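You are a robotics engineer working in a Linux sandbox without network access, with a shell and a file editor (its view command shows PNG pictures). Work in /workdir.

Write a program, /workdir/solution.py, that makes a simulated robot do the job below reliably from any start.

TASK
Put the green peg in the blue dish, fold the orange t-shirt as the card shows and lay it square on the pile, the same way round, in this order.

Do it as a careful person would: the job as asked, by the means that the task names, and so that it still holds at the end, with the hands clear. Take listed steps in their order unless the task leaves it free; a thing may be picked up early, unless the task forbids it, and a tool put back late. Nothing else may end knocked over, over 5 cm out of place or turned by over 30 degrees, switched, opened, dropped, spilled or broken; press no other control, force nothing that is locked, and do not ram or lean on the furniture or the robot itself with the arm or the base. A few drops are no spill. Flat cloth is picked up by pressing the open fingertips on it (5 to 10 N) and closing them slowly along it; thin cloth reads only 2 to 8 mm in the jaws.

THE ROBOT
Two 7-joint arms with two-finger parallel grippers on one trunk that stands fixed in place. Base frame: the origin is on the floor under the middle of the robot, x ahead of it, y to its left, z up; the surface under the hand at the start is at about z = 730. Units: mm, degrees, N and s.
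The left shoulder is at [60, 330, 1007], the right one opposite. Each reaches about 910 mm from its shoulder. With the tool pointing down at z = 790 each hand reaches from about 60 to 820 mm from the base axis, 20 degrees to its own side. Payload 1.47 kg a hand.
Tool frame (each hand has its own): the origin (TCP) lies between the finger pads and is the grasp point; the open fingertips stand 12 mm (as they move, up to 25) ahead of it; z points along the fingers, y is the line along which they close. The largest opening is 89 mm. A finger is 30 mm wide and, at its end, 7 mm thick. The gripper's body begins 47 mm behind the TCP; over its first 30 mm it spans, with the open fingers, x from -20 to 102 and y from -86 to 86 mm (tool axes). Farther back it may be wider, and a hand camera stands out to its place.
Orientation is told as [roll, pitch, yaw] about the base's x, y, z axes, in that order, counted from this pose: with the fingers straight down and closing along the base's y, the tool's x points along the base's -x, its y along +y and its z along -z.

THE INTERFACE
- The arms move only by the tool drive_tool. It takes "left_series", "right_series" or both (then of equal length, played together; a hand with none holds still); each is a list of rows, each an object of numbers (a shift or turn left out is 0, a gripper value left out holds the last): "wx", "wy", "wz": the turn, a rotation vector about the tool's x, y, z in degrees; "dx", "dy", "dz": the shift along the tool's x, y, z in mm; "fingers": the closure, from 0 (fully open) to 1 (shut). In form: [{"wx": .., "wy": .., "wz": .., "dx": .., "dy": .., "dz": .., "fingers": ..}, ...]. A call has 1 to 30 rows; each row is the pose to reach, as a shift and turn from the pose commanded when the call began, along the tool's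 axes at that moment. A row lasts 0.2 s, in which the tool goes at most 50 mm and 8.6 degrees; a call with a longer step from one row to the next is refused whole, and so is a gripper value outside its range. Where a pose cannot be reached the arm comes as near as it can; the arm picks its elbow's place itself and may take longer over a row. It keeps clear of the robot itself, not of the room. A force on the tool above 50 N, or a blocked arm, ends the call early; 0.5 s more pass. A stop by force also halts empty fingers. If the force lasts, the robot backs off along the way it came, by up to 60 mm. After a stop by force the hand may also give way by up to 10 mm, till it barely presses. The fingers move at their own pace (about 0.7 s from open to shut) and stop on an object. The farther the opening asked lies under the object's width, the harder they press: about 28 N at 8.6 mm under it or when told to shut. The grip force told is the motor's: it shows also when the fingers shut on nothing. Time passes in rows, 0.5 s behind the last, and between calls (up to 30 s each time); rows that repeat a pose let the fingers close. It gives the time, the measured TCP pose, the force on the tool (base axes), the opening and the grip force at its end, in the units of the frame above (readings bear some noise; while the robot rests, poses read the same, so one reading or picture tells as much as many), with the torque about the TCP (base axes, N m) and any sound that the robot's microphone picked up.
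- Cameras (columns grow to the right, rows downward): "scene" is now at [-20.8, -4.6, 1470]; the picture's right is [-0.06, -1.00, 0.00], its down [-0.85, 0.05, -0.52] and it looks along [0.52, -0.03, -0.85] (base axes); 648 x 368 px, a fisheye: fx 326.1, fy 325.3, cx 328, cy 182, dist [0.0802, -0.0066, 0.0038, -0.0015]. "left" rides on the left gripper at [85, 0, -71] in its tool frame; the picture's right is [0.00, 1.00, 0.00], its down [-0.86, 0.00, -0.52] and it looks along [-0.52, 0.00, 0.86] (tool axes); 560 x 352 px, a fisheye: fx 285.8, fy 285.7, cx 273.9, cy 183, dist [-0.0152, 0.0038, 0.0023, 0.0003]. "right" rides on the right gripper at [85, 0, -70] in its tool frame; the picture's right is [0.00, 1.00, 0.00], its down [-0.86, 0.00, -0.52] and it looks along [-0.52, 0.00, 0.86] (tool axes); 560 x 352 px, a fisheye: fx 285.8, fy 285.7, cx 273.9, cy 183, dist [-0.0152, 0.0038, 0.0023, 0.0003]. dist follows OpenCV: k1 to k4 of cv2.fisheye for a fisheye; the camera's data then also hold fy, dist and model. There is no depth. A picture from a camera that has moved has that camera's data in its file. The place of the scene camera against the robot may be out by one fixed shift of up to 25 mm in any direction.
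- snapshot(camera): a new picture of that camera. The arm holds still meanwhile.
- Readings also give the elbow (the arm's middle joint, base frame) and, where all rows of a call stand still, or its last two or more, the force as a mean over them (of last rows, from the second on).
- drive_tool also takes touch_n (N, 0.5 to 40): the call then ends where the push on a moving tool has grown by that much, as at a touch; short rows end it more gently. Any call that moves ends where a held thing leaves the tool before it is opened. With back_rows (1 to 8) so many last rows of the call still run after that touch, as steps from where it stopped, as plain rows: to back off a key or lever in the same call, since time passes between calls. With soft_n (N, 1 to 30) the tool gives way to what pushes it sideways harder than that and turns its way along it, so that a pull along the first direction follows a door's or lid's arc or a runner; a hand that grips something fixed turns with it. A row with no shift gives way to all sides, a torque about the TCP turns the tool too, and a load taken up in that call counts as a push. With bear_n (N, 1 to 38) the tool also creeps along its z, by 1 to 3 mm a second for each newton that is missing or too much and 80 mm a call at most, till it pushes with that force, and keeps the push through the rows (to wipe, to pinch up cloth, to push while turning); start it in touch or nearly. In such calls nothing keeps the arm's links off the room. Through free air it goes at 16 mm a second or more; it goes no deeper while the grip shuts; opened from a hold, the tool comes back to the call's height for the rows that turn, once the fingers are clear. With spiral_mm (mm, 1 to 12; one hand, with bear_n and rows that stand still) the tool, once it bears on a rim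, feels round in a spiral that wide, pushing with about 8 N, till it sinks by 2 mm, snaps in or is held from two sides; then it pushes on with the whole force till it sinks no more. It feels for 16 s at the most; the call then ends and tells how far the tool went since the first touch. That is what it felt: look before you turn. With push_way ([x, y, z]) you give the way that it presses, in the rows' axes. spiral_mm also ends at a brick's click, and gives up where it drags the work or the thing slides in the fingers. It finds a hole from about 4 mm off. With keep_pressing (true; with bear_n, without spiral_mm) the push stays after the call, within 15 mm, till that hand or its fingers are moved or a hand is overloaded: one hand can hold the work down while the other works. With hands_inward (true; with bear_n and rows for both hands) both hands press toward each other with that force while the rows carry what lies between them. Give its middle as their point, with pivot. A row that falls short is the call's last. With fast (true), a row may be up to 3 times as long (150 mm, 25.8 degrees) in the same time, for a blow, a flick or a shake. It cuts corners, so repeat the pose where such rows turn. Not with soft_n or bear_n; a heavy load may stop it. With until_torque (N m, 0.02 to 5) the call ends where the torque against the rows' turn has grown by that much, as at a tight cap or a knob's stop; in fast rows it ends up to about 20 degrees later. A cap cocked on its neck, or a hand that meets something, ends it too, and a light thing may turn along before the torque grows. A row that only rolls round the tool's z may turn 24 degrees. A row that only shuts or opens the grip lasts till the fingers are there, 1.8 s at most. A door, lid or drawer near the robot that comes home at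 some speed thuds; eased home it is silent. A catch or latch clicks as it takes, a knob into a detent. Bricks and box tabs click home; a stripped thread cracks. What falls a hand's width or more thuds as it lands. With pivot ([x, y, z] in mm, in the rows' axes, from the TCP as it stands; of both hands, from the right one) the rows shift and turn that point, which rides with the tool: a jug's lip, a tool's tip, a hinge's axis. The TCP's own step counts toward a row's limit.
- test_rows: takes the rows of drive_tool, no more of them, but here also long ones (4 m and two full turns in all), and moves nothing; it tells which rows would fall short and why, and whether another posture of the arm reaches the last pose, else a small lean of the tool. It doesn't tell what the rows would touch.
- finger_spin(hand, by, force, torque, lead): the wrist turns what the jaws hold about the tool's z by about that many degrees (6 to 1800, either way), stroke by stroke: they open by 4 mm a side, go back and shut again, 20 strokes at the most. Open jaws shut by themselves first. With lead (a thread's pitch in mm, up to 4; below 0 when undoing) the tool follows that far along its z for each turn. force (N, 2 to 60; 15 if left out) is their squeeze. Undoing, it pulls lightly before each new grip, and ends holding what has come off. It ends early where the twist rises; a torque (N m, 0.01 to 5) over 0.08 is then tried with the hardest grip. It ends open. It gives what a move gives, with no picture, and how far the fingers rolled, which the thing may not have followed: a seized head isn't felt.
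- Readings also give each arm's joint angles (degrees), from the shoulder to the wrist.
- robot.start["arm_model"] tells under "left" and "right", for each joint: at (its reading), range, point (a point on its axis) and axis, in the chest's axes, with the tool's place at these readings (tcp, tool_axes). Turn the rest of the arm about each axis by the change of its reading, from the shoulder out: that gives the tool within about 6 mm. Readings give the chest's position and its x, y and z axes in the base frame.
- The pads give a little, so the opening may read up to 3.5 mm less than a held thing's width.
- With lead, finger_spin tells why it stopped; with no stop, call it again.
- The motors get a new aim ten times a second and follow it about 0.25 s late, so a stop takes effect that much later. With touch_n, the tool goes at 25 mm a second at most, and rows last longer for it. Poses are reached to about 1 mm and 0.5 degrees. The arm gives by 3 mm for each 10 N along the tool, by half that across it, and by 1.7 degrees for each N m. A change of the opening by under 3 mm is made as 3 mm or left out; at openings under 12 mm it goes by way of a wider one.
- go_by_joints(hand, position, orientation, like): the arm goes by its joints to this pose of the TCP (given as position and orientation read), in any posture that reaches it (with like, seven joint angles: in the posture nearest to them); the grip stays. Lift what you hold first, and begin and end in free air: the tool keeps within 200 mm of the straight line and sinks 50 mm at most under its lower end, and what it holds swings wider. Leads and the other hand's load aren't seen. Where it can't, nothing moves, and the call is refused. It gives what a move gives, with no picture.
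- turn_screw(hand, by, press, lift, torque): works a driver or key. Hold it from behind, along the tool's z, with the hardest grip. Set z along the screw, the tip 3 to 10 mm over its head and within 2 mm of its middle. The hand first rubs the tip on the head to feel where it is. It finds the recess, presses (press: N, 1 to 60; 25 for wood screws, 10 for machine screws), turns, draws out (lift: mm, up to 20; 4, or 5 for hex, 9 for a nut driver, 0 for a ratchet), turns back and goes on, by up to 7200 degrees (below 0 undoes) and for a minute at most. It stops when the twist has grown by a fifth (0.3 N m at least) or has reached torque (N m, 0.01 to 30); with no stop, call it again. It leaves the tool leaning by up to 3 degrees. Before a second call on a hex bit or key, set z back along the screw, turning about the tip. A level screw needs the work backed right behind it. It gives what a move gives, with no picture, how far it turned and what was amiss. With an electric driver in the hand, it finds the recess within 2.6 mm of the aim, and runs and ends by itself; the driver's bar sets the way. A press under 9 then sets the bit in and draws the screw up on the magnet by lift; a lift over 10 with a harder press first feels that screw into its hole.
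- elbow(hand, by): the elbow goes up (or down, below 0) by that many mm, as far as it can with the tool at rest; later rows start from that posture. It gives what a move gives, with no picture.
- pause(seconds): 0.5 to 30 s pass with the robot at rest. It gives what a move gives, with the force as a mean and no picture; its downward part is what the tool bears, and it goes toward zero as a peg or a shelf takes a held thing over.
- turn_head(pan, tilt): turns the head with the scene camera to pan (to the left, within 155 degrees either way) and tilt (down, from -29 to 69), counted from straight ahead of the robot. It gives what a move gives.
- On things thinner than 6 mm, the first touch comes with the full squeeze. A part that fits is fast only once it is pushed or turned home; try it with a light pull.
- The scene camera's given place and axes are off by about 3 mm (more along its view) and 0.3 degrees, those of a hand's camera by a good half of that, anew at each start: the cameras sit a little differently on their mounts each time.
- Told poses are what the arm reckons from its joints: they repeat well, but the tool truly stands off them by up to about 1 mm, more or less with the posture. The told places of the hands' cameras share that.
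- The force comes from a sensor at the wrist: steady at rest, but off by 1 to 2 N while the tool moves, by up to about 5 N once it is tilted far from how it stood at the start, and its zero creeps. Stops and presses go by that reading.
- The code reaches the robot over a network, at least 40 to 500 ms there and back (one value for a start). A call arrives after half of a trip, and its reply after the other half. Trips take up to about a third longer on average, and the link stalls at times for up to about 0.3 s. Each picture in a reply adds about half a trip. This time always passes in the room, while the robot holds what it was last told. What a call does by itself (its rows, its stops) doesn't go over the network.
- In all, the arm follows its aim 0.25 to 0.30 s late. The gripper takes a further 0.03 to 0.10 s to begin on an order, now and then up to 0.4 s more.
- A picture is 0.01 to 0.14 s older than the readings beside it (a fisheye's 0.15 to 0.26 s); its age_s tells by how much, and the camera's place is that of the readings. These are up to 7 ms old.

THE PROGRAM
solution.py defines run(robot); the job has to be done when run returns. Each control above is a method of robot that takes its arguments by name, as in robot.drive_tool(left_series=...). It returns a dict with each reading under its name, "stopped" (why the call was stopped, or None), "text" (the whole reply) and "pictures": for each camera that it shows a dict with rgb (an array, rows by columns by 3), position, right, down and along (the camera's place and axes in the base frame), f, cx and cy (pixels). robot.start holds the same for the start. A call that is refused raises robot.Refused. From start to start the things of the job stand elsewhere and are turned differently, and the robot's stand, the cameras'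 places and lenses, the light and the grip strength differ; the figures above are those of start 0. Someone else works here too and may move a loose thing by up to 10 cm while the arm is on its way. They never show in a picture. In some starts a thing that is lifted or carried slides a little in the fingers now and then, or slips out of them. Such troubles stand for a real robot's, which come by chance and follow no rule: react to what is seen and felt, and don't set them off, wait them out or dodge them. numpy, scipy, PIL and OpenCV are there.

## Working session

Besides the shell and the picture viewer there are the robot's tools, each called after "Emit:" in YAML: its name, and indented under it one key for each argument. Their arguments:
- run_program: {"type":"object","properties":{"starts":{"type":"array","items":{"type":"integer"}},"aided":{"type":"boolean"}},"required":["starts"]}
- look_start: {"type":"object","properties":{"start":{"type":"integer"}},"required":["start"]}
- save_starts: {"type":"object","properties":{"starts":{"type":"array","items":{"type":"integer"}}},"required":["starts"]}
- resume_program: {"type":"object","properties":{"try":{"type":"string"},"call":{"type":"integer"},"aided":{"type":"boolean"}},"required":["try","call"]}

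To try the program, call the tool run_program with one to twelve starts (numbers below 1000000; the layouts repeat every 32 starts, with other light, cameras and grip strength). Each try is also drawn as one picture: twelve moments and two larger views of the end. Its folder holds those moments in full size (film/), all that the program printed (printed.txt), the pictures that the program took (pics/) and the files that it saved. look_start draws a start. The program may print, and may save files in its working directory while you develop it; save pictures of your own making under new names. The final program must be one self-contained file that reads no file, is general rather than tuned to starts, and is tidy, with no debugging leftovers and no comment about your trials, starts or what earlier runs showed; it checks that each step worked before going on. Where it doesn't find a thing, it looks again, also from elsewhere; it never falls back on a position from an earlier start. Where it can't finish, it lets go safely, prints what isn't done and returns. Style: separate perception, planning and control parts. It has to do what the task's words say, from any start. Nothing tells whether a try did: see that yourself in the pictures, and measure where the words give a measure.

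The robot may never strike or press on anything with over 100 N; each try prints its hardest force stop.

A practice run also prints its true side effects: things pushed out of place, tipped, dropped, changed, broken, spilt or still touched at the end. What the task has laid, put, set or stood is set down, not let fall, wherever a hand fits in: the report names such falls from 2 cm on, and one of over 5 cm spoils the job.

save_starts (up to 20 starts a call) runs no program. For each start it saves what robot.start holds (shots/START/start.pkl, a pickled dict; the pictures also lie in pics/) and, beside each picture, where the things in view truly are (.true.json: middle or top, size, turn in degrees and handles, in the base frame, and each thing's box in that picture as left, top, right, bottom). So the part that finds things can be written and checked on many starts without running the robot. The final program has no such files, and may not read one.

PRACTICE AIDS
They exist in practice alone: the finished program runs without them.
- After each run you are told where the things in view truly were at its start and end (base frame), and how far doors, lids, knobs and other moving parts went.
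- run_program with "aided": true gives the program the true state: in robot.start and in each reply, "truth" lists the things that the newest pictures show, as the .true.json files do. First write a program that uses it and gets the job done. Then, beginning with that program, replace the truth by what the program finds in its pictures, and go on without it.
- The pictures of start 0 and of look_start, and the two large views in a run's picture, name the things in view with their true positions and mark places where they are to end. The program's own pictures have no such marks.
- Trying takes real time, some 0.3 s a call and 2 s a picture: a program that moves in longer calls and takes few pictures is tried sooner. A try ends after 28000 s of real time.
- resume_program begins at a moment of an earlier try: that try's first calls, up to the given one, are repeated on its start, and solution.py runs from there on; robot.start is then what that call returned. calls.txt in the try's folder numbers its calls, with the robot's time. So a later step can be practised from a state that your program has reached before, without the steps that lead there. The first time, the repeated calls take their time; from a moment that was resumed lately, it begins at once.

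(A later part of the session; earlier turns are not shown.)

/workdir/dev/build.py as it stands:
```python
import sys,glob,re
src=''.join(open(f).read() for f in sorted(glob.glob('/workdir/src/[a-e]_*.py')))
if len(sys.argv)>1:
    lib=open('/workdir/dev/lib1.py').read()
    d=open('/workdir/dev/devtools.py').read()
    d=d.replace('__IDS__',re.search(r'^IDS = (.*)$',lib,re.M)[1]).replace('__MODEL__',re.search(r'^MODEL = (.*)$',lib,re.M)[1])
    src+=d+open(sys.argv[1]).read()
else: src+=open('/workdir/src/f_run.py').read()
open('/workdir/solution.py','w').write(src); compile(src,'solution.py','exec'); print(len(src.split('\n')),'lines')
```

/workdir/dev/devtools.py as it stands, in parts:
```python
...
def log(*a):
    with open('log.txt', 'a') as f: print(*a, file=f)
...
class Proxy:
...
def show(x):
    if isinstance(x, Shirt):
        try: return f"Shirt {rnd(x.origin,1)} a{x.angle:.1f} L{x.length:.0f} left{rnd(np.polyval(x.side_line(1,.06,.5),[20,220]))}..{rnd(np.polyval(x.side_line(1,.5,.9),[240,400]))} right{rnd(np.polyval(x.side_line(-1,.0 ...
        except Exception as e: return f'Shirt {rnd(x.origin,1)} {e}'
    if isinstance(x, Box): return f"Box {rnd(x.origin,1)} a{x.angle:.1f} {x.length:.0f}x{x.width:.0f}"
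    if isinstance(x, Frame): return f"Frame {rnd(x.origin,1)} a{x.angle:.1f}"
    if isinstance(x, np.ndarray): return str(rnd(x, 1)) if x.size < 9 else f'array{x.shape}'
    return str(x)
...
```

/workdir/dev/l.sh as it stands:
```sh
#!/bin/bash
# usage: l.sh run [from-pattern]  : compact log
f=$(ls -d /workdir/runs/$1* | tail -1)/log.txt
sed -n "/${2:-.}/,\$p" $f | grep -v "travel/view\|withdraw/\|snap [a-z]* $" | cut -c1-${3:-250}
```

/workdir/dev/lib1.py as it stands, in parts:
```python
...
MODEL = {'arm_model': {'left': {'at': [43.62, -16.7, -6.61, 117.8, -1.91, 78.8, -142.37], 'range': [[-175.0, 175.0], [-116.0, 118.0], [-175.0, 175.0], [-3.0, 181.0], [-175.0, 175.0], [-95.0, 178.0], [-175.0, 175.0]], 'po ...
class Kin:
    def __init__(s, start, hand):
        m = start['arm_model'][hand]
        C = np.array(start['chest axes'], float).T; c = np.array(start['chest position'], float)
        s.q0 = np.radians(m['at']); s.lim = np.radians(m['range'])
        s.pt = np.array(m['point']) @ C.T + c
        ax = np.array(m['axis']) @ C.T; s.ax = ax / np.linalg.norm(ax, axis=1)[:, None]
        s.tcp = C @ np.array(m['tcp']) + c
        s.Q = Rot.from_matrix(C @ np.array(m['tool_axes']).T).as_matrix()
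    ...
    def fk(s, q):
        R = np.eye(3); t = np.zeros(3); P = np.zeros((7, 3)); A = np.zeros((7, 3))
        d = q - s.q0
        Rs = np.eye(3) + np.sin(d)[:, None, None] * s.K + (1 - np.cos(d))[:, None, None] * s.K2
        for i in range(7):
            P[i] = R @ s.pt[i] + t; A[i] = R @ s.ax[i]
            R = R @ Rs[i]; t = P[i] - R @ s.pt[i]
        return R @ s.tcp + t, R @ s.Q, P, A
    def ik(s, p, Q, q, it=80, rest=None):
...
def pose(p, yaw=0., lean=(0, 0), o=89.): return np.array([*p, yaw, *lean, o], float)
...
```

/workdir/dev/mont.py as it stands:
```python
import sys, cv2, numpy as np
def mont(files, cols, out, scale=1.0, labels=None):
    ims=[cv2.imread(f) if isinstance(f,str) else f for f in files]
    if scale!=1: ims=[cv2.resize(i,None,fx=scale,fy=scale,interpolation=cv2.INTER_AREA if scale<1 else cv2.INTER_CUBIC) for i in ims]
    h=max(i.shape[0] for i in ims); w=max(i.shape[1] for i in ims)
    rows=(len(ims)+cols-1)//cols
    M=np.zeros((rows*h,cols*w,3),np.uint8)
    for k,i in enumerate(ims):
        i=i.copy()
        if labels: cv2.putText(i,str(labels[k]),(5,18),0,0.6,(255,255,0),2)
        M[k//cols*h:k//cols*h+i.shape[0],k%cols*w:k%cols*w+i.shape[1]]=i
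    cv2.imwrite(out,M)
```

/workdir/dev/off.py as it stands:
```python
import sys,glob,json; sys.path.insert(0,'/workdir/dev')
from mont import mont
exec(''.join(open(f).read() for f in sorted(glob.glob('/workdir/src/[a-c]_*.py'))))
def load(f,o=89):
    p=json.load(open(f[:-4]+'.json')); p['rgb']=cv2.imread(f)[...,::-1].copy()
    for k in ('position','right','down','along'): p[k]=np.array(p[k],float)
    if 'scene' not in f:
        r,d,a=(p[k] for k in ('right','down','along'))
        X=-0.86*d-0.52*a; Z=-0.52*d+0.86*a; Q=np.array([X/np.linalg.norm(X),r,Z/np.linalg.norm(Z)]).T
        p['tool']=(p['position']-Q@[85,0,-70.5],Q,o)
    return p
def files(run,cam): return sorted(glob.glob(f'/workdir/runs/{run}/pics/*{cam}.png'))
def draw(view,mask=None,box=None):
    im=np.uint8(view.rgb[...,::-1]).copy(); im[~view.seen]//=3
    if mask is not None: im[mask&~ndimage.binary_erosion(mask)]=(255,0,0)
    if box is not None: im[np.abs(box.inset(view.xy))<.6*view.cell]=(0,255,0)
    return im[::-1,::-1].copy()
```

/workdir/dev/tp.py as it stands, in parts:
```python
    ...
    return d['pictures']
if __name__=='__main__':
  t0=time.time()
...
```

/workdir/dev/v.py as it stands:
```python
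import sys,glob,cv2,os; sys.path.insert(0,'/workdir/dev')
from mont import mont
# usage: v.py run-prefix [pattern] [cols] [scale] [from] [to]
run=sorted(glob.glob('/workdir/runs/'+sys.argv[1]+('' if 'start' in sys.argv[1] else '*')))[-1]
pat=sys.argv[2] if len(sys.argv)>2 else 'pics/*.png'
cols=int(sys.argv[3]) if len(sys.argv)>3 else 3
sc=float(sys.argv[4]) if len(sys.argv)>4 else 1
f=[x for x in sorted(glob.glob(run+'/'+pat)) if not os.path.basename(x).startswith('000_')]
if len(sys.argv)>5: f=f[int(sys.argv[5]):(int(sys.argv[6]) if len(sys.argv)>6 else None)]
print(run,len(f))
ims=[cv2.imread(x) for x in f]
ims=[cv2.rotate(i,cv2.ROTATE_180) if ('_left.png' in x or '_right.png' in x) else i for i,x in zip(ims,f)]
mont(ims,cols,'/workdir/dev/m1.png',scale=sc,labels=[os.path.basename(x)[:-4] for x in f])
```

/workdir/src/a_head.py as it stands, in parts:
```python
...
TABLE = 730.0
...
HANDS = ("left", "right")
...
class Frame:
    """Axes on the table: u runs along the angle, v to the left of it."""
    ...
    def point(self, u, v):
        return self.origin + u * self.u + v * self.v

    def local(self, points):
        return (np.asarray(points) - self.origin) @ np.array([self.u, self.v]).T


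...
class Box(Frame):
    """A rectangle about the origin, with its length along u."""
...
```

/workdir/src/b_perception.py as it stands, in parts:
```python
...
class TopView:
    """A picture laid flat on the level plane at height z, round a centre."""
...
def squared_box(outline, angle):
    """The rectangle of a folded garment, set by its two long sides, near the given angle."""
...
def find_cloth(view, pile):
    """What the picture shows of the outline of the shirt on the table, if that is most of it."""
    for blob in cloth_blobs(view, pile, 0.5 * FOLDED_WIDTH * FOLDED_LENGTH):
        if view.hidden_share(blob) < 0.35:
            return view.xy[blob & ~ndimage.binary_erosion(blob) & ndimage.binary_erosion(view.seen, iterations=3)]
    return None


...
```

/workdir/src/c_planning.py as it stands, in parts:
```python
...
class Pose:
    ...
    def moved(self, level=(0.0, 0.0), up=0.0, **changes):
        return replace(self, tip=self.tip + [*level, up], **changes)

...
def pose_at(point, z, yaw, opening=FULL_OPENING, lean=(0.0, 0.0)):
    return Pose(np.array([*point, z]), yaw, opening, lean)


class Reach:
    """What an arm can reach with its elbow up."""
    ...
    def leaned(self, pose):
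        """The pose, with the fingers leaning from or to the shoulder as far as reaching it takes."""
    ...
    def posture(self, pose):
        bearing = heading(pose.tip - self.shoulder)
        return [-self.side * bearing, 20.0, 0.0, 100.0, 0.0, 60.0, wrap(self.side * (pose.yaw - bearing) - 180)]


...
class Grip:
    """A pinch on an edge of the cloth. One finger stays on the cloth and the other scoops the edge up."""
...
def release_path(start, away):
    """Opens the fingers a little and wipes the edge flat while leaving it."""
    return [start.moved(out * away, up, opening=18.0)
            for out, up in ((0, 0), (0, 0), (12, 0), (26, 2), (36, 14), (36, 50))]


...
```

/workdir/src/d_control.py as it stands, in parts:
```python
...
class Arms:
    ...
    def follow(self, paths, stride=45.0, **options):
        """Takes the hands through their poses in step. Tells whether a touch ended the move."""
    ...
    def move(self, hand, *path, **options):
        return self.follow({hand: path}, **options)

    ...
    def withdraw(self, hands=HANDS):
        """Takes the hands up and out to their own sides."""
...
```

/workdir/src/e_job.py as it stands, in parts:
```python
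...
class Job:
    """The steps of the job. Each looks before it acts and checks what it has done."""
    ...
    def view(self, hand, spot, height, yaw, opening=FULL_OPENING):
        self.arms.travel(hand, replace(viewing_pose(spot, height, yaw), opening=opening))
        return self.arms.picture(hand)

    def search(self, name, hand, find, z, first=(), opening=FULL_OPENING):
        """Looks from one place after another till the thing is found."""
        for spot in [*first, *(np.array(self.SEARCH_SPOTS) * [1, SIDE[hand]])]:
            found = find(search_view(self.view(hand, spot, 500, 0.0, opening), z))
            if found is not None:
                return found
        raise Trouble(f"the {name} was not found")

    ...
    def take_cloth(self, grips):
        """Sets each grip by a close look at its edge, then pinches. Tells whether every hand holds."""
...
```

Emit:
resume_program:
  try: "009_start0"
  call: 121
  aided: true

```text
start 0: the program ran to its end; ended at 285 s after 33 calls; force stops 0; side effects: kid tee is still touched; picture: runs/010_start0/film.png
truly, at the start (base frame, mm): green peg middle [325.0, -17.0, 738.0], turned 17.0 degrees; kid dish top [727.0, 125.0, 735.0], turned -90.0 degrees; orange t-shirt middle [536.0, -215.0, 732.0], its own corners (two of the hem, then the upper outer ends) [[304.0, -382.0, 732.0], [305.0, -49.0, 732.0], [651.0, 37.0, 733.0], [651.0, -468.0, 733.0]], the middle of its top edge [739.0, -215.0, 732.0], 100% lying open; folded t-shirt middle [465.0, 165.0, 761.0], turned -95.0 degrees; folded t-shirt middle [463.0, 153.0, 740.0], turned -97.0 degrees; teal mailer right inner wall middle [406.0, 327.0, 731.0], turned to -0.0 degrees (shut 90.0, open 0.0); teal mailer right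 wall top middle [406.0, 359.0, 731.0], turned to -0.0 degrees (shut 90.0, open 0.0); teal mailer right outer wall middle [406.0, 392.0, 731.0], turned to -0.0 degrees (shut 90.0, open 0.0)
truly, at the end (base frame, mm): green peg middle [729.0, 126.0, 743.0], turned 90.0 degrees; kid dish top [727.0, 125.0, 735.0], turned -90.0 degrees; orange t-shirt middle [474.0, 160.0, 788.0], its own corners (two of the hem, then the upper outer ends) [[565.0, 193.0, 787.0], [579.0, 110.0, 783.0], [503.0, 227.0, 799.0], [492.0, 107.0, 785.0]], the middle of its top edge [582.0, 123.0, 784.0], 25% lying open; folded t-shirt middle [465.0, 165.0, 761.0], turned -95.0 degrees; folded t-shirt middle [463.0, 153.0, 740.0], turned -97.0 degrees; teal mailer right inner wall middle [406.0, 327.0, 731.0], turned to -0.0 degrees (shut 90.0, open 0.0); teal mailer back wall middle [487.0, 505.0, 731.0], turned to -0.0 degrees (shut 90.0, open 0.0); teal mailer middle [406.0, 505.0, 731.0], turned -90.0 degrees; teal mailer right back ear middle [486.0, 402.0, 731.0], turned to 0.0 degrees (shut 90.0, open 0.0); teal mailer right wall top middle [406.0, 359.0, 731.0], turned to -0.0 degrees (shut 90.0, open 0.0); teal mailer lid middle [567.0, 505.0, 731.0], turned to -0.0 degrees (shut 90.0, open 0.0); teal mailer right lid wing middle [567.0, 411.0, 731.0], turned to 0.0 degrees (shut 90.0, open 0.0); teal mailer right outer wall middle [406.0, 392.0, 731.0], turned to -0.0 degrees (shut 90.0, open 0.0); teal mailer left back ear middle [486.0, 607.0, 731.0], turned to 0.0 degrees (shut 90.0, open 0.0); teal mailer left lid wing middle [567.0, 598.0, 731.0], turned to 0.0 degrees (shut 90.0, open 0.0); teal mailer left outer wall middle [406.0, 618.0, 731.0], turned to -0.0 degrees (shut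 90.0, open 0.0)
truly, parts that move: teal mailer right inner wall turns from 90 (shut) to 0 (open) degrees: -0 at the start, -0 to -0 on the way, -0 at the end; teal mailer right wall top turns from 90 (shut) to 0 (open) degrees: -0 at the start, -0 to -0 on the way, -0 at the end; teal mailer right outer wall turns from 90 (shut) to 0 (open) degrees: -0 at the start, -0 to -0 on the way, -0 at the end; teal mailer right lid wing turns from 90 (shut) to 0 (open) degrees: 0 at the start, 0 to 0 on the way, 0 at the end; teal mailer right back ear turns from 90 (shut) to 0 (open) degrees: 0 at the start, 0 to 0 on the way, 0 at the end; teal mailer lid turns from 90 (shut) to 0 (open) degrees: -0 at the start, -0 to -0 on the way, -0 at the end; teal mailer right front ear turns from 90 (shut) to 0 (open) degrees: -0 at the start, -0 to -0 on the way, -0 at the end; teal mailer back wall turns from 90 (shut) to 0 (open) degrees: -0 at the start, -0 to -0 on the way, -0 at the end
TROUBLE a move was cut short: out of reach
```

```bash
cd /workdir; dev/l.sh 010_start0 . 400 | grep -v "travel/"; python3 dev/v.py 010_start0 'pics/*.png' 3 0.85 2
```

```text
4 snap right cent[629,-170,742] top_772 own_[[747,-210,735],[749,-144,732],[637,-245,743],[649,-124,744]] lies0.25 neck[733,-154,732]
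Box [637.3, -166.9] a-1.6 221x184
   > find_edge [528.8, -163.9] from [526.7, -163.8]
11 pinch/take_cloth t=244.4 w=573 | R [547.7,-164.2,740.4] ln[8,0] F[0,0,0] o47.2 g0 J[20,23,0,127,-8,23,-62]
12 pinch/take_cloth t=252.4 w=646 | R [571.4,-164.5,737.5] ln[9,0] F[-1,0,6] o7.9 g13 J[18,26,0,122,-7,23,-64]
13 pinch/take_cloth t=253.4 w=655 | R [569.5,-164.8,749.3] ln[9,0] F[0,0,0] o7.6 g12 J[18,25,1,122,-7,25,-64]
14 snap left cent[633,-169,744] top_781 own_[[747,-211,735],[750,-145,732],[638,-245,743],[652,-125,745]] lies0.24 neck[734,-154,732]
16 _run_code/_run_module_as_main t=256.7 w=681 | R [596.5,-165.3,890.1] ln[9,0] F[0,0,-1] o7.6 g12 J[16,14,2,111,-4,48,-68]
17 snap left cent[610,-167,820] top_914 own_[[667,-209,734],[674,-146,732],[592,-236,802],[613,-123,795]] lies0.13 neck[653,-152,732]
18 _run_code/_run_module_as_main t=259.6 w=700 | R [680.4,-167.0,1004.8] ln[9,0] F[0,0,-1] o7.6 g12 J[14,26,2,74,-4,72,-72]
19 snap left cent[685,-168,930] top_1029 own_[[719,-203,821],[704,-136,812],[663,-230,912],[691,-126,906]] lies0.1 neck[679,-157,819]
20 snap scene cent[681,-168,930] top_1028 own_[[709,-203,819],[690,-136,812],[658,-229,912],[686,-126,906]] lies0.1 neck[671,-157,819]
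24 _run_code/_run_module_as_main t=271.5 w=766 | R [680.9,-167.4,1005.7] ln[9,0] F[0,0,-1] o6.5 g9 J[34,28,-26,74,10,72,103]
25 snap left cent[680,-169,923] top_1029 own_[[663,-123,794],[683,-194,807],[703,-105,899],[675,-209,899]] lies0.1 neck[724,-200,818]
26 snap scene cent[680,-168,923] top_1029 own_[[671,-121,794],[679,-192,807],[708,-106,900],[673,-208,899]] lies0.1 neck[722,-201,817]
27 _run_code/_run_module_as_main t=275.9 w=789 | R [596.9,153.3,1005.9] ln[17,1] F[0,0,-1] o6.5 g8 J[55,46,-21,47,4,76,136]
28 snap left cent[599,154,923] top_1029 own_[[585,196,794],[611,132,807],[619,218,901],[596,116,898]] lies0.1 neck[650,124,820]
29 _run_code/_run_module_as_main t=279.3 w=809 | R [525.2,158.3,917.5] ln[25,-1] F[0,0,0] o6.5 g8 J[73,32,-27,87,-8,49,150]
30 snap left cent[554,155,843] top_940 own_[[580,193,773],[591,113,747],[580,220,823],[555,108,819]] lies0.13 neck[617,117,750]
31 _run_code/_run_module_as_main t=281.9 w=829 | R [465.8,162.4,861.5] ln[38,-2] F[0,0,0] o6.5 g8 J[98,35,-45,106,-20,33,172]
32 snap left cent[524,156,813] top_882 own_[[580,193,772],[594,114,749],[560,222,810],[537,107,796]] lies0.2 neck[614,118,752]
33 _run_code/_run_module_as_main t=285.1 w=852 | R [394.6,167.1,789.3] ln[50,-3] F[0,0,0] o6.5 g8 J[127,62,-64,115,6,24,173] right hand out of reach, approached as far as the arm can: row 9 (row 9: the arm would meet the robot's body; short by 10.0 mm and 0.0 degrees)
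TROUBLE a move was cut short: out of reach
/workdir/runs/010_start0 10
```

View /workdir/dev/m1.png

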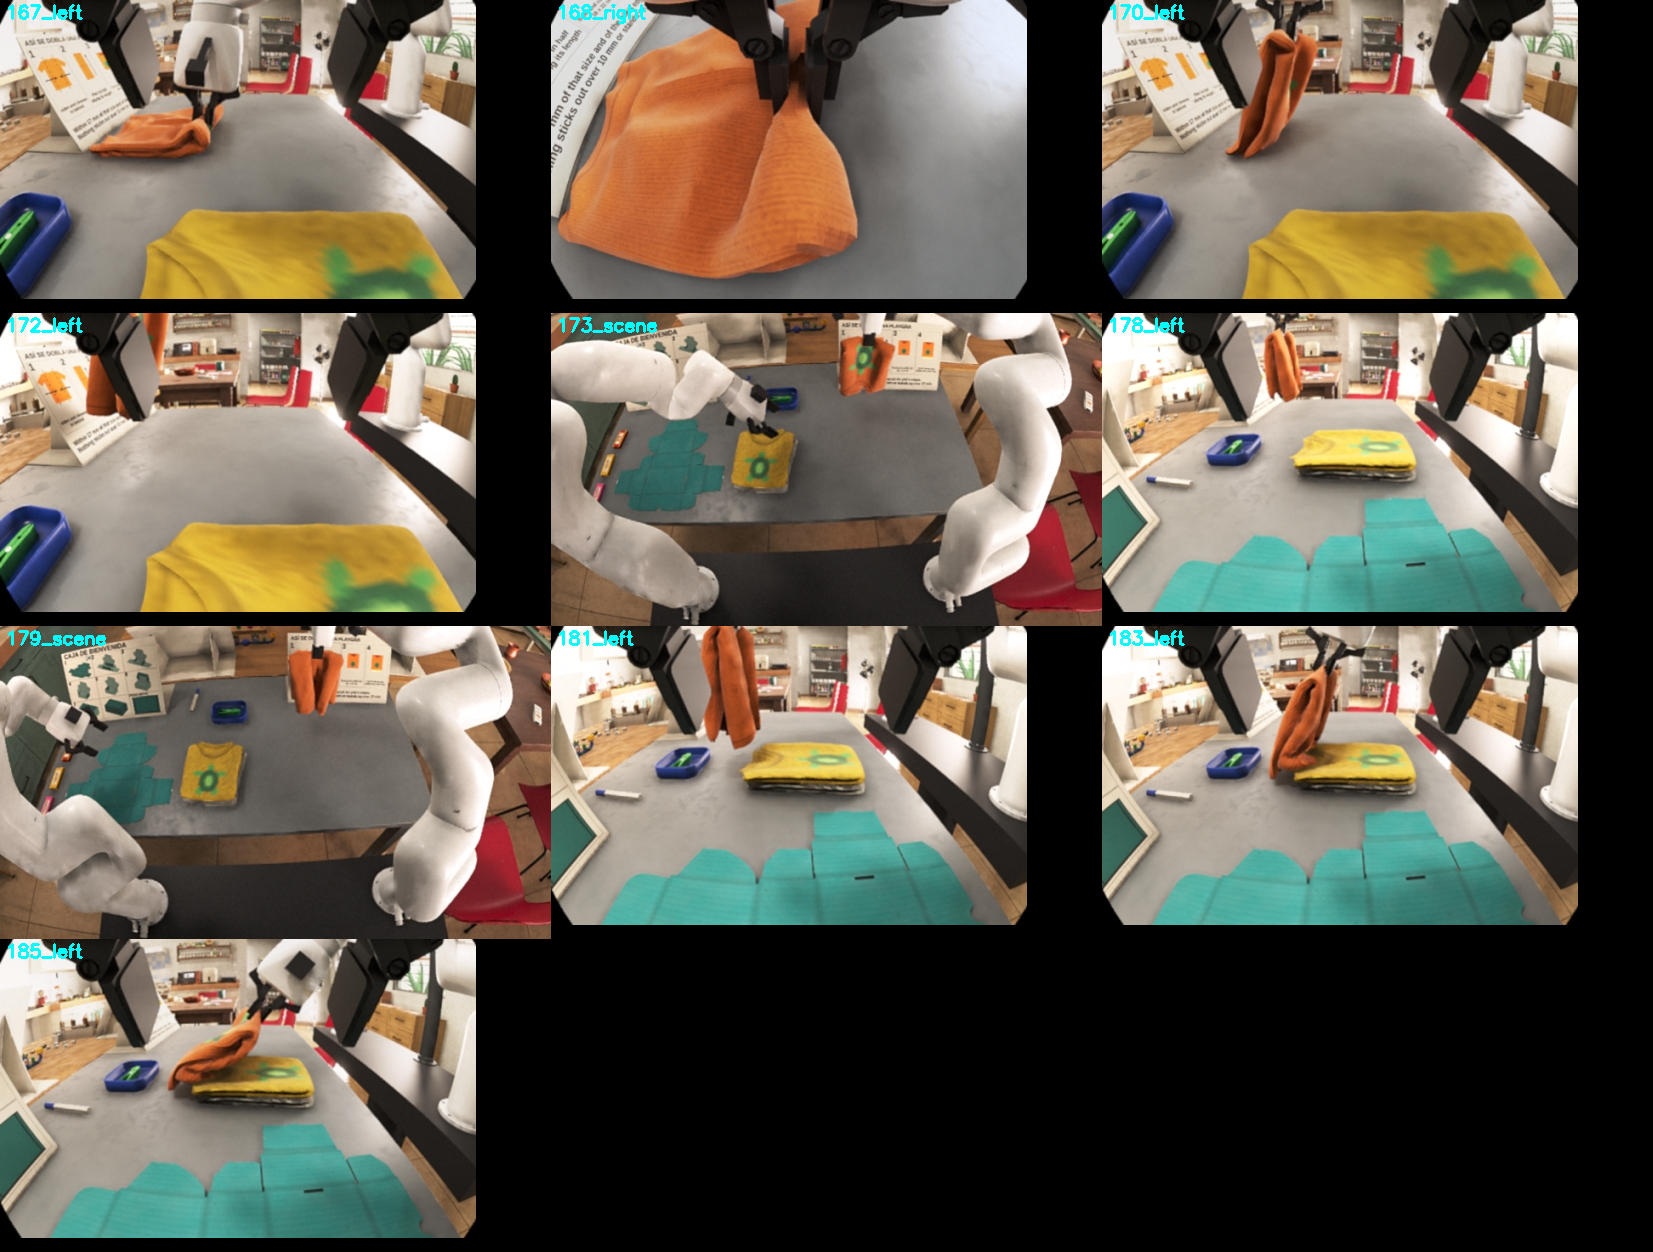

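```bash
cd /workdir && ls runs/010_start0/film | tail -4; python3 -c "
import cv2
im=cv2.imread('runs/010_start0/film.png'); print(im.shape); h=im.shape[0]; cv2.imwrite('dev/m1.png',im[int(h*0.6):])"
```

```text
08_176s.png
09_214s.png
10_252s.png
11_285s.png
(1000, 1280, 3)
```

View /workdir/dev/m1.png

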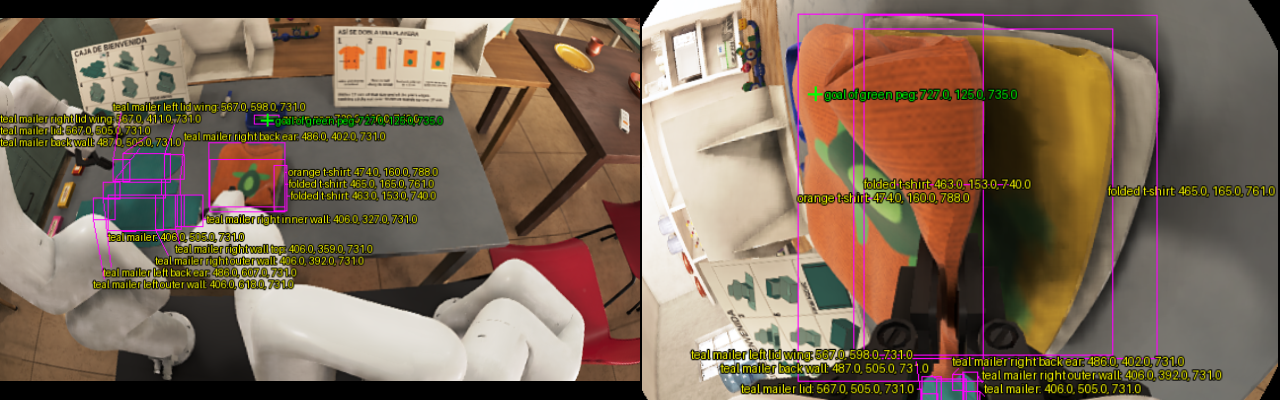

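```bash
cd /workdir && cat > dev/x3.py <<'EOF'
def run(robot):
    P = Proxy(robot); job = Job(P); arms = job.arms
    job.pile = Box(np.array([465.4, 161.8]), -3.7, 223, 180); job.pile_top = 766.
    def eye(*c):
        for k in c or ('scene',): P.snapshot(camera=k)
    def packet_at(spot):
        picture = job.view('right', spot, 330, -90)
        packet = squared_box(find_cloth(TopView(picture, spot, 220, TABLE + 12), job.pile), 0.); log(show(packet)); return packet
    try:
        packet = packet_at((630, -165))
        grip = Grip(packet.point(-packet.length / 2, 0), packet.angle, packet.angle - 90, opening=37., scoop=6.)
        job.take_cloth({'right': grip})
        s = arms.pose['right']
        arms.move('right', s.moved(-130 * packet.u, 2, lean=30 * packet.u), stride=22)
        arms.move('right', *release_path(arms.pose['right'], -packet.u))
        packet = packet_at(packet.point(-130, 0))
        arms.withdraw(['right'])
        grips = {'left': Grip(packet.point(packet.length / 2 - 40, packet.width / 2), packet.angle - 90, packet.angle + 180, 47., 9.),
                 'right': Grip(packet.point(-packet.length / 2 + 30, packet.width / 2), packet.angle - 90, packet.angle, 47., 9.)}
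        log(job.take_cloth(grips)); eye('left', 'right')
        S = dict(arms.pose); pile = job.pile; top = job.pile_top
        path = {h: [s.moved(-60 * np.sin(a) * packet.v, (950 - s.tip[2]) * np.sin(a), lean=s.lean * np.cos(a)) for a in np.radians(np.arange(15, 91, 15))] for h, s in S.items()}
        arms.follow(path, stride=30); eye('scene', 'left', 'right')
        U = {h: packet.local(s.tip[:2])[0] for h, s in S.items()}
        def at(*rows): return {h: [pose_at(pile.point(U[h], v), top + z, S[h].yaw + pile.angle - packet.angle, 0., lean * pile.v) for v, z, lean in rows] for h in S}
        hw = pile.width / 2; end = -hw + 38
        arms.follow(at((hw + 10, 184, 25)), stride=28); eye('scene')
        arms.follow(at((hw + 10, 160, 28), (hw - 15, 130, 32), (15, 80, 40)), stride=15); eye('scene', 'right')
        arms.follow(at((end + 18, 30, 45), (end, 22, 45)), stride=15); eye('scene', 'right')
        arms.follow({h: release_path(arms.pose[h], -pile.v) for h in S})
        arms.withdraw()
        job.view('left', pile.origin, 330, pile.angle + 90)
    except (Trouble, robot.Refused) as e:
        log('TROUBLE', e); print('TROUBLE', e)
EOF
python3 dev/build.py dev/x3.py
```

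```text
864 lines
```

Emit:
resume_program:
  try: "009_start0"
  call: 121
  aided: true

```text
start 0: the program ran to its end; ended at 275 s after 23 calls; force stops 0; side effects: none; picture: runs/011_start0/film.png
truly, at the start (base frame, mm): green peg middle [325.0, -17.0, 738.0], turned 17.0 degrees; kid dish top [727.0, 125.0, 735.0], turned -90.0 degrees; orange t-shirt middle [536.0, -215.0, 732.0], its own corners (two of the hem, then the upper outer ends) [[304.0, -382.0, 732.0], [305.0, -49.0, 732.0], [651.0, 37.0, 733.0], [651.0, -468.0, 733.0]], the middle of its top edge [739.0, -215.0, 732.0], 100% lying open; folded t-shirt middle [465.0, 165.0, 761.0], turned -95.0 degrees; folded t-shirt middle [463.0, 153.0, 740.0], turned -97.0 degrees; teal mailer right inner wall middle [406.0, 327.0, 731.0], turned to -0.0 degrees (shut 90.0, open 0.0); teal mailer right wall top middle [406.0, 359.0, 731.0], turned to -0.0 degrees (shut 90.0, open 0.0); teal mailer right outer wall middle [406.0, 392.0, 731.0], turned to -0.0 degrees (shut 90.0, open 0.0)
truly, at the end (base frame, mm): green peg middle [729.0, 126.0, 743.0], turned 90.0 degrees; kid dish top [727.0, 125.0, 735.0], turned -90.0 degrees; orange t-shirt middle [505.0, -167.0, 742.0], its own corners (two of the hem, then the upper outer ends) [[620.0, -212.0, 735.0], [625.0, -146.0, 732.0], [509.0, -243.0, 743.0], [526.0, -122.0, 744.0]], the middle of its top edge [609.0, -155.0, 732.0], 25% lying open; blue dish middle [727.0, 125.0, 744.0], turned -90.0 degrees; folded t-shirt middle [465.0, 165.0, 761.0], turned -95.0 degrees; folded t-shirt middle [463.0, 153.0, 740.0], turned -97.0 degrees; folding card middle [862.0, -300.0, 845.0], turned -91.0 degrees; felt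 pen middle [811.0, 271.0, 737.0], turned 86.0 degrees
truly, parts that move: teal mailer right inner wall turns from 90 (shut) to 0 (open) degrees: -0 at the start, -0 to -0 on the way, -0 at the end; teal mailer right wall top turns from 90 (shut) to 0 (open) degrees: -0 at the start, -0 to -0 on the way, -0 at the end; teal mailer right outer wall turns from 90 (shut) to 0 (open) degrees: -0 at the start, -0 to -0 on the way, -0 at the end; teal mailer right back ear turns from 90 (shut) to 0 (open) degrees: 0 at the start, 0 to 0 on the way, 0 at the end; teal mailer right front ear turns from 90 (shut) to 0 (open) degrees: -0 at the start, -0 to -0 on the way, -0 at the end; teal mailer back wall turns from 90 (shut) to 0 (open) degrees: -0 at the start, -0 to -0 on the way, -0 at the end; teal mailer right lid wing turns from 90 (shut) to 0 (open) degrees: 0 at the start, 0 to 0 on the way, 0 at the end; teal mailer front wall turns from 90 (shut) to 0 (open) degrees: 0 at the start, 0 to 0 on the way, 0 at the end
TROUBLE a move was cut short: out of reach
```

```bash
cd /workdir; dev/l.sh 011_start0 . 500 | tail -12; python3 dev/v.py 011_start0 'pics/*.png' 2 1 2
```

```text
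9 pinch/take_cloth t=240.1 w=20 | R [542.3,-164.2,738.2] ln[8,0] F[0,0,1] o37.1 g0 J[20,23,0,127,-7,23,-63]
10 pinch/take_cloth t=247.7 w=83 | R [561.0,-164.4,735.7] ln[8,0] F[-2,0,6] o7.6 g12 J[19,26,0,123,-7,24,-64]
11 pinch/take_cloth t=248.9 w=95 | R [560.0,-164.8,747.8] ln[8,0] F[0,0,0] o7.6 g10 J[19,24,0,123,-7,26,-64]
12 _run_code/_run_module_as_main t=251.9 w=118 | R [430.9,-160.9,749.5] ln[30,-1] F[0,0,0] o6.8 g10 J[103,34,-80,158,-54,-20,2]
13 _run_code/_run_module_as_main t=254.3 w=131 | R [394.6,-161.6,798.8] ln[25,-4] F[0,0,0] o18.0 g0 J[167,15,-136,163,-34,10,-24]
18 snap right cent[505,-167,742] top_772 own_[[620,-212,735],[625,-146,732],[509,-243,743],[526,-122,744]] lies0.25 neck[609,-155,732]
Box [511.4, -164.7] a-4.0 221x182
20 travel/take_cloth* t=269.6 w=148 | L [586.6,-96.6,929.4] ln[-1,-9] F[1,0,0] o88.6 g0 J[32,40,6,64,4,71,32]
21 travel/take_cloth t=271.9 w=150 | L [587.1,-97.8,836.3] ln[-1,-9] F[0,0,1] o47.2 g0 J[32,43,6,74,4,58,30]
22 travel/take_cloth* t=273.7 w=153 | R [435.5,-85.6,929.6] ln[-1,-10] F[0,0,0] o88.9 g0 J[29,2,8,116,-8,69,-136]
23 travel/take_cloth t=275.3 w=155 | R [436.0,-86.9,923.2] ln[-1,-9] F[0,0,0] o46.8 g0 J[29,2,8,117,-8,67,-136] right hand out of reach, approached as far as the arm can: row 1 (row 1: the arm would meet the other arm; short by 25.0 mm and 0.0 degrees)
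TROUBLE a move was cut short: out of reach
/workdir/runs/011_start0 1
```

View /workdir/dev/m1.png

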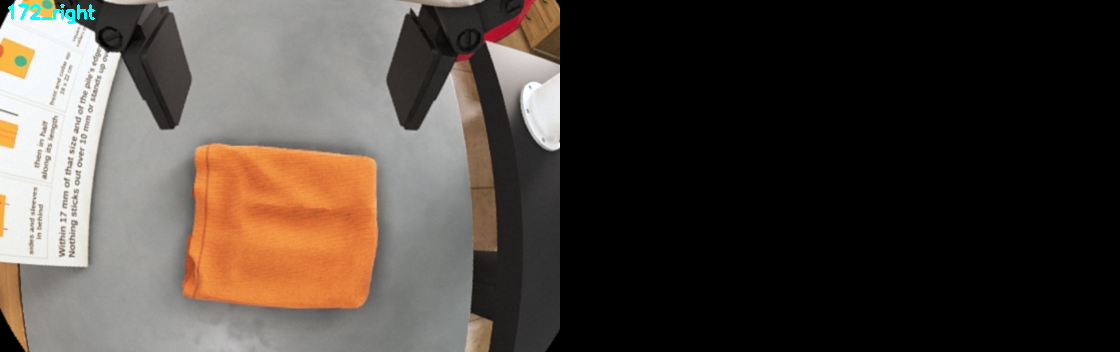

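```bash
cd /workdir && cat > dev/caps.py <<'EOF'
exec(open('/workdir/dev/off.py').read())
import re
lib=open('/workdir/dev/lib1.py').read()
exec(re.search(r'^MODEL = .*$',lib,re.M)[0]); Rot=Rotation
exec(lib[lib.index('class Kin'):lib.index('T0=time')])
K={h:Kin(MODEL,h) for h in HANDS}; RE={h:Reach(MODEL,h) for h in HANDS}
def segs(h,q):
    x,R,P,A=K[h].fk(np.radians(q)); z=R[:,2]
    return {'up':(P[0],P[3]),'fore':(P[3],P[5]),'wr':(P[5]-A[5]*30,P[5]+A[5]*30),'fl':(x-z*260,x-z*110)}
def sd(a,b):
    p=np.linspace(*a,25); q=np.linspace(*b,25); return np.linalg.norm(p[:,None]-q[None],axis=2).min()
def gap(ql,qr,n=3):
    L,R=segs('left',ql),segs('right',qr)
    return sorted((round(sd(a,b)),f'L{i}-R{j}') for i,a in L.items() for j,b in R.items())[:n]
def body(h,q):
    S=segs(h,q); return round(min(np.linspace(*S[k],25)[:,:2].__abs__().__pow__(2).sum(1).min()**.5 for k in ('fore','fl')))
def solve(h,pose,j3=0):
    pose=RE[h].leaned(pose); q0=np.radians(RE[h].posture(pose)); q0[2]=np.radians(j3)
    q,e,a=K[h].ik(pose.tcp,pose.axes,q0,rest=q0,it=120); return np.degrees(q),e+a,pose
if __name__=='__main__':
    print('hit',gap([32,43,6,74,4,58,30],[29,2,8,117,-8,67,-136]))
    print('ok hem',gap([49,26,16,123,-20,31,169],[18,-7,3,165,-1,33,111]))
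    print('ok hem end',gap([33,66,9,48,-10,59,130],[8,60,-3,54,5,85,95]))
    print('ok flap',gap([69,67,7,47,-7,69,-104],[-15,32,5,111,-1,38,-11]),gap([93,52,-32,83,29,55,-126],[35,38,-41,113,39,44,-29]))
    print('body hit',body('right',[127,62,-64,115,6,24,173]),'ok',body('right',[98,35,-45,106,-20,33,172]))
    for vl,vr in ((0,0),(8,8),(12,12),(0,20),(15,15),(10,20)):
        print('V',vl,vr)
        for name,c,ang,v,z,ln in (('pinch',(511,-165),-4,70,735,-9),('hang',(511,-165),-4,0,950,0),('top0',(465,162),-4,100,950,25),('end0',(465,162),-4,-52,790,40),('top9',(469,299),-4,100,950,30),('end9',(469,299),-4,-52,790,40),('end16',(380,141),16,-52,790,40),('end13',(449,189),28,-52,790,40),('top13',(449,189),28,100,950,25),('end7',(412,143),-11,-52,790,40),('top6',(383,289),0,100,950,25)):
            f=Frame(np.array(c,float),ang)
            ql,el,pl=solve('left',pose_at(f.point(72,v),z,ang+180,0,ln*f.v-vl*f.u)); qr,er,pr=solve('right',pose_at(f.point(-82,v),z,ang,0,ln*f.v+vr*f.u))
            print('   ',name,gap(ql,qr,1),'body',body('right',qr),'err %.0f %.0f'%(el,er),np.round(pl.lean),np.round(pr.lean)) if (vl,vr) in((0,0),(12,12)) else print(gap(ql,qr,1)[0][0],end=' ')
        print()
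EOF
python3 dev/caps.py
```

```text
hit [(79, 'Lwr-Rfl'), (93, 'Lfore-Rfl'), (155, 'Lfl-Rfl')]
ok hem [(105, 'Lfl-Rwr'), (121, 'Lfl-Rfl'), (133, 'Lfl-Rfore')]
ok hem end [(142, 'Lfl-Rwr'), (158, 'Lfl-Rfl'), (167, 'Lfl-Rfore')]
ok flap [(144, 'Lwr-Rup'), (153, 'Lfl-Rfore'), (159, 'Lfl-Rup')] [(133, 'Lwr-Rup'), (139, 'Lfl-Rfore'), (153, 'Lfore-Rup')]
body hit 28 ok 139
V 0 0
    pinch [(74, 'Lwr-Rfl')] body 297 err 0 0 [-1. -9.] [-1. -9.]
    hang [(69, 'Lwr-Rfl')] body 325 err 0 0 [ 7. -7.] [0. 0.]
    top0 [(61, 'Lfore-Rfl')] body 234 err 0 0 [ 2. 25.] [ 2. 25.]
    end0 [(87, 'Lwr-Rfl')] body 318 err 0 0 [ 3. 40.] [ 3. 40.]
    top9 [(38, 'Lfore-Rfl')] body 214 err 0 0 [ 2. 30.] [ 2. 30.]
    end9 [(85, 'Lwr-Rfl')] body 299 err 0 0 [ 3. 40.] [ 3. 40.]
    end16 [(100, 'Lwr-Rfl')] body 291 err 0 44 [-11.  38.] [-11.  38.]
    end13 [(104, 'Lwr-Rfl')] body 422 err 0 0 [-19.  35.] [-19.  35.]
    top13 [(88, 'Lwr-Rfl')] body 237 err 0 0 [-12.  22.] [-12.  22.]
    end7 [(88, 'Lwr-Rfl')] body 156 err 0 37 [ 8. 39.] [ 8. 39.]
    top6 [(38, 'Lfore-Rfl')] body 181 err 0 0 [ 0. 25.] [ 0. 25.]

V 8 8
120 115 78 145 52 138 159 166 153 154 60 
V 12 12
    pinch [(137, 'Lfore-Rfl')] body 281 err 0 0 [-13.  -8.] [ 11. -10.]
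    hang [(139, 'Lwr-Rfl')] body 315 err 0 0 [  2. -12.] [12. -1.]
    top0 [(86, 'Lfore-Rfl')] body 211 err 0 0 [-10.  26.] [14. 24.]
    end0 [(160, 'Lfore-Rfl')] body 302 err 0 0 [-9. 41.] [15. 39.]
    top9 [(59, 'Lfore-Rfl')] body 189 err 0 0 [-10.  31.] [14. 29.]
    end9 [(154, 'Lfore-Rfl')] body 253 err 0 0 [-9. 41.] [15. 39.]
    end16 [(179, 'Lfore-Rwr')] body 243 err 0 70 [-23.  35.] [ 1. 42.]
    end13 [(198, 'Lwr-Rfl')] body 389 err 0 0 [-29.  30.] [-8. 41.]
    top13 [(172, 'Lfore-Rfl')] body 218 err 0 0 [-22.  16.] [-1. 28.]
    end7 [(173, 'Lfore-Rfl')] body 233 err 0 0 [-4. 42.] [19. 37.]
    top6 [(72, 'Lfore-Rfl')] body 153 err 0 0 [-12.  25.] [12. 25.]

V 0 20
144 137 99 166 72 165 157 180 171 169 73 
V 15 15
151 157 90 170 63 165 187 218 184 185 80 
V 10 20
160 163 101 182 76 178 180 218 192 195 87 
```

```bash
cd /workdir && python3 - <<'EOF'
import cv2,sys; sys.path.insert(0,'dev')
from mont import mont
R='runs/010_start0/'
def z(f,x,y,w,h,k,rot=False):
    im=cv2.imread(R+f)
    if rot: im=cv2.rotate(im,cv2.ROTATE_180)
    return cv2.resize(im[y:y+h,x:x+w],(420,420),interpolation=cv2.INTER_CUBIC)
print(cv2.imread(R+'film/11_285s.png').shape)
mont([z('pics/173_scene.png',320,5,105,105,4),z('pics/179_scene.png',315,10,105,105,4),z('pics/181_left.png',130,0,160,160,3,True),z('pics/183_left.png',170,25,170,170,3,True),z('pics/185_left.png',180,50,160,160,3,True),z('film/11_285s.png',195,110,115,115,4)],3,'/workdir/dev/m1.png')
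EOF
```

```text
(400, 640, 3)
```

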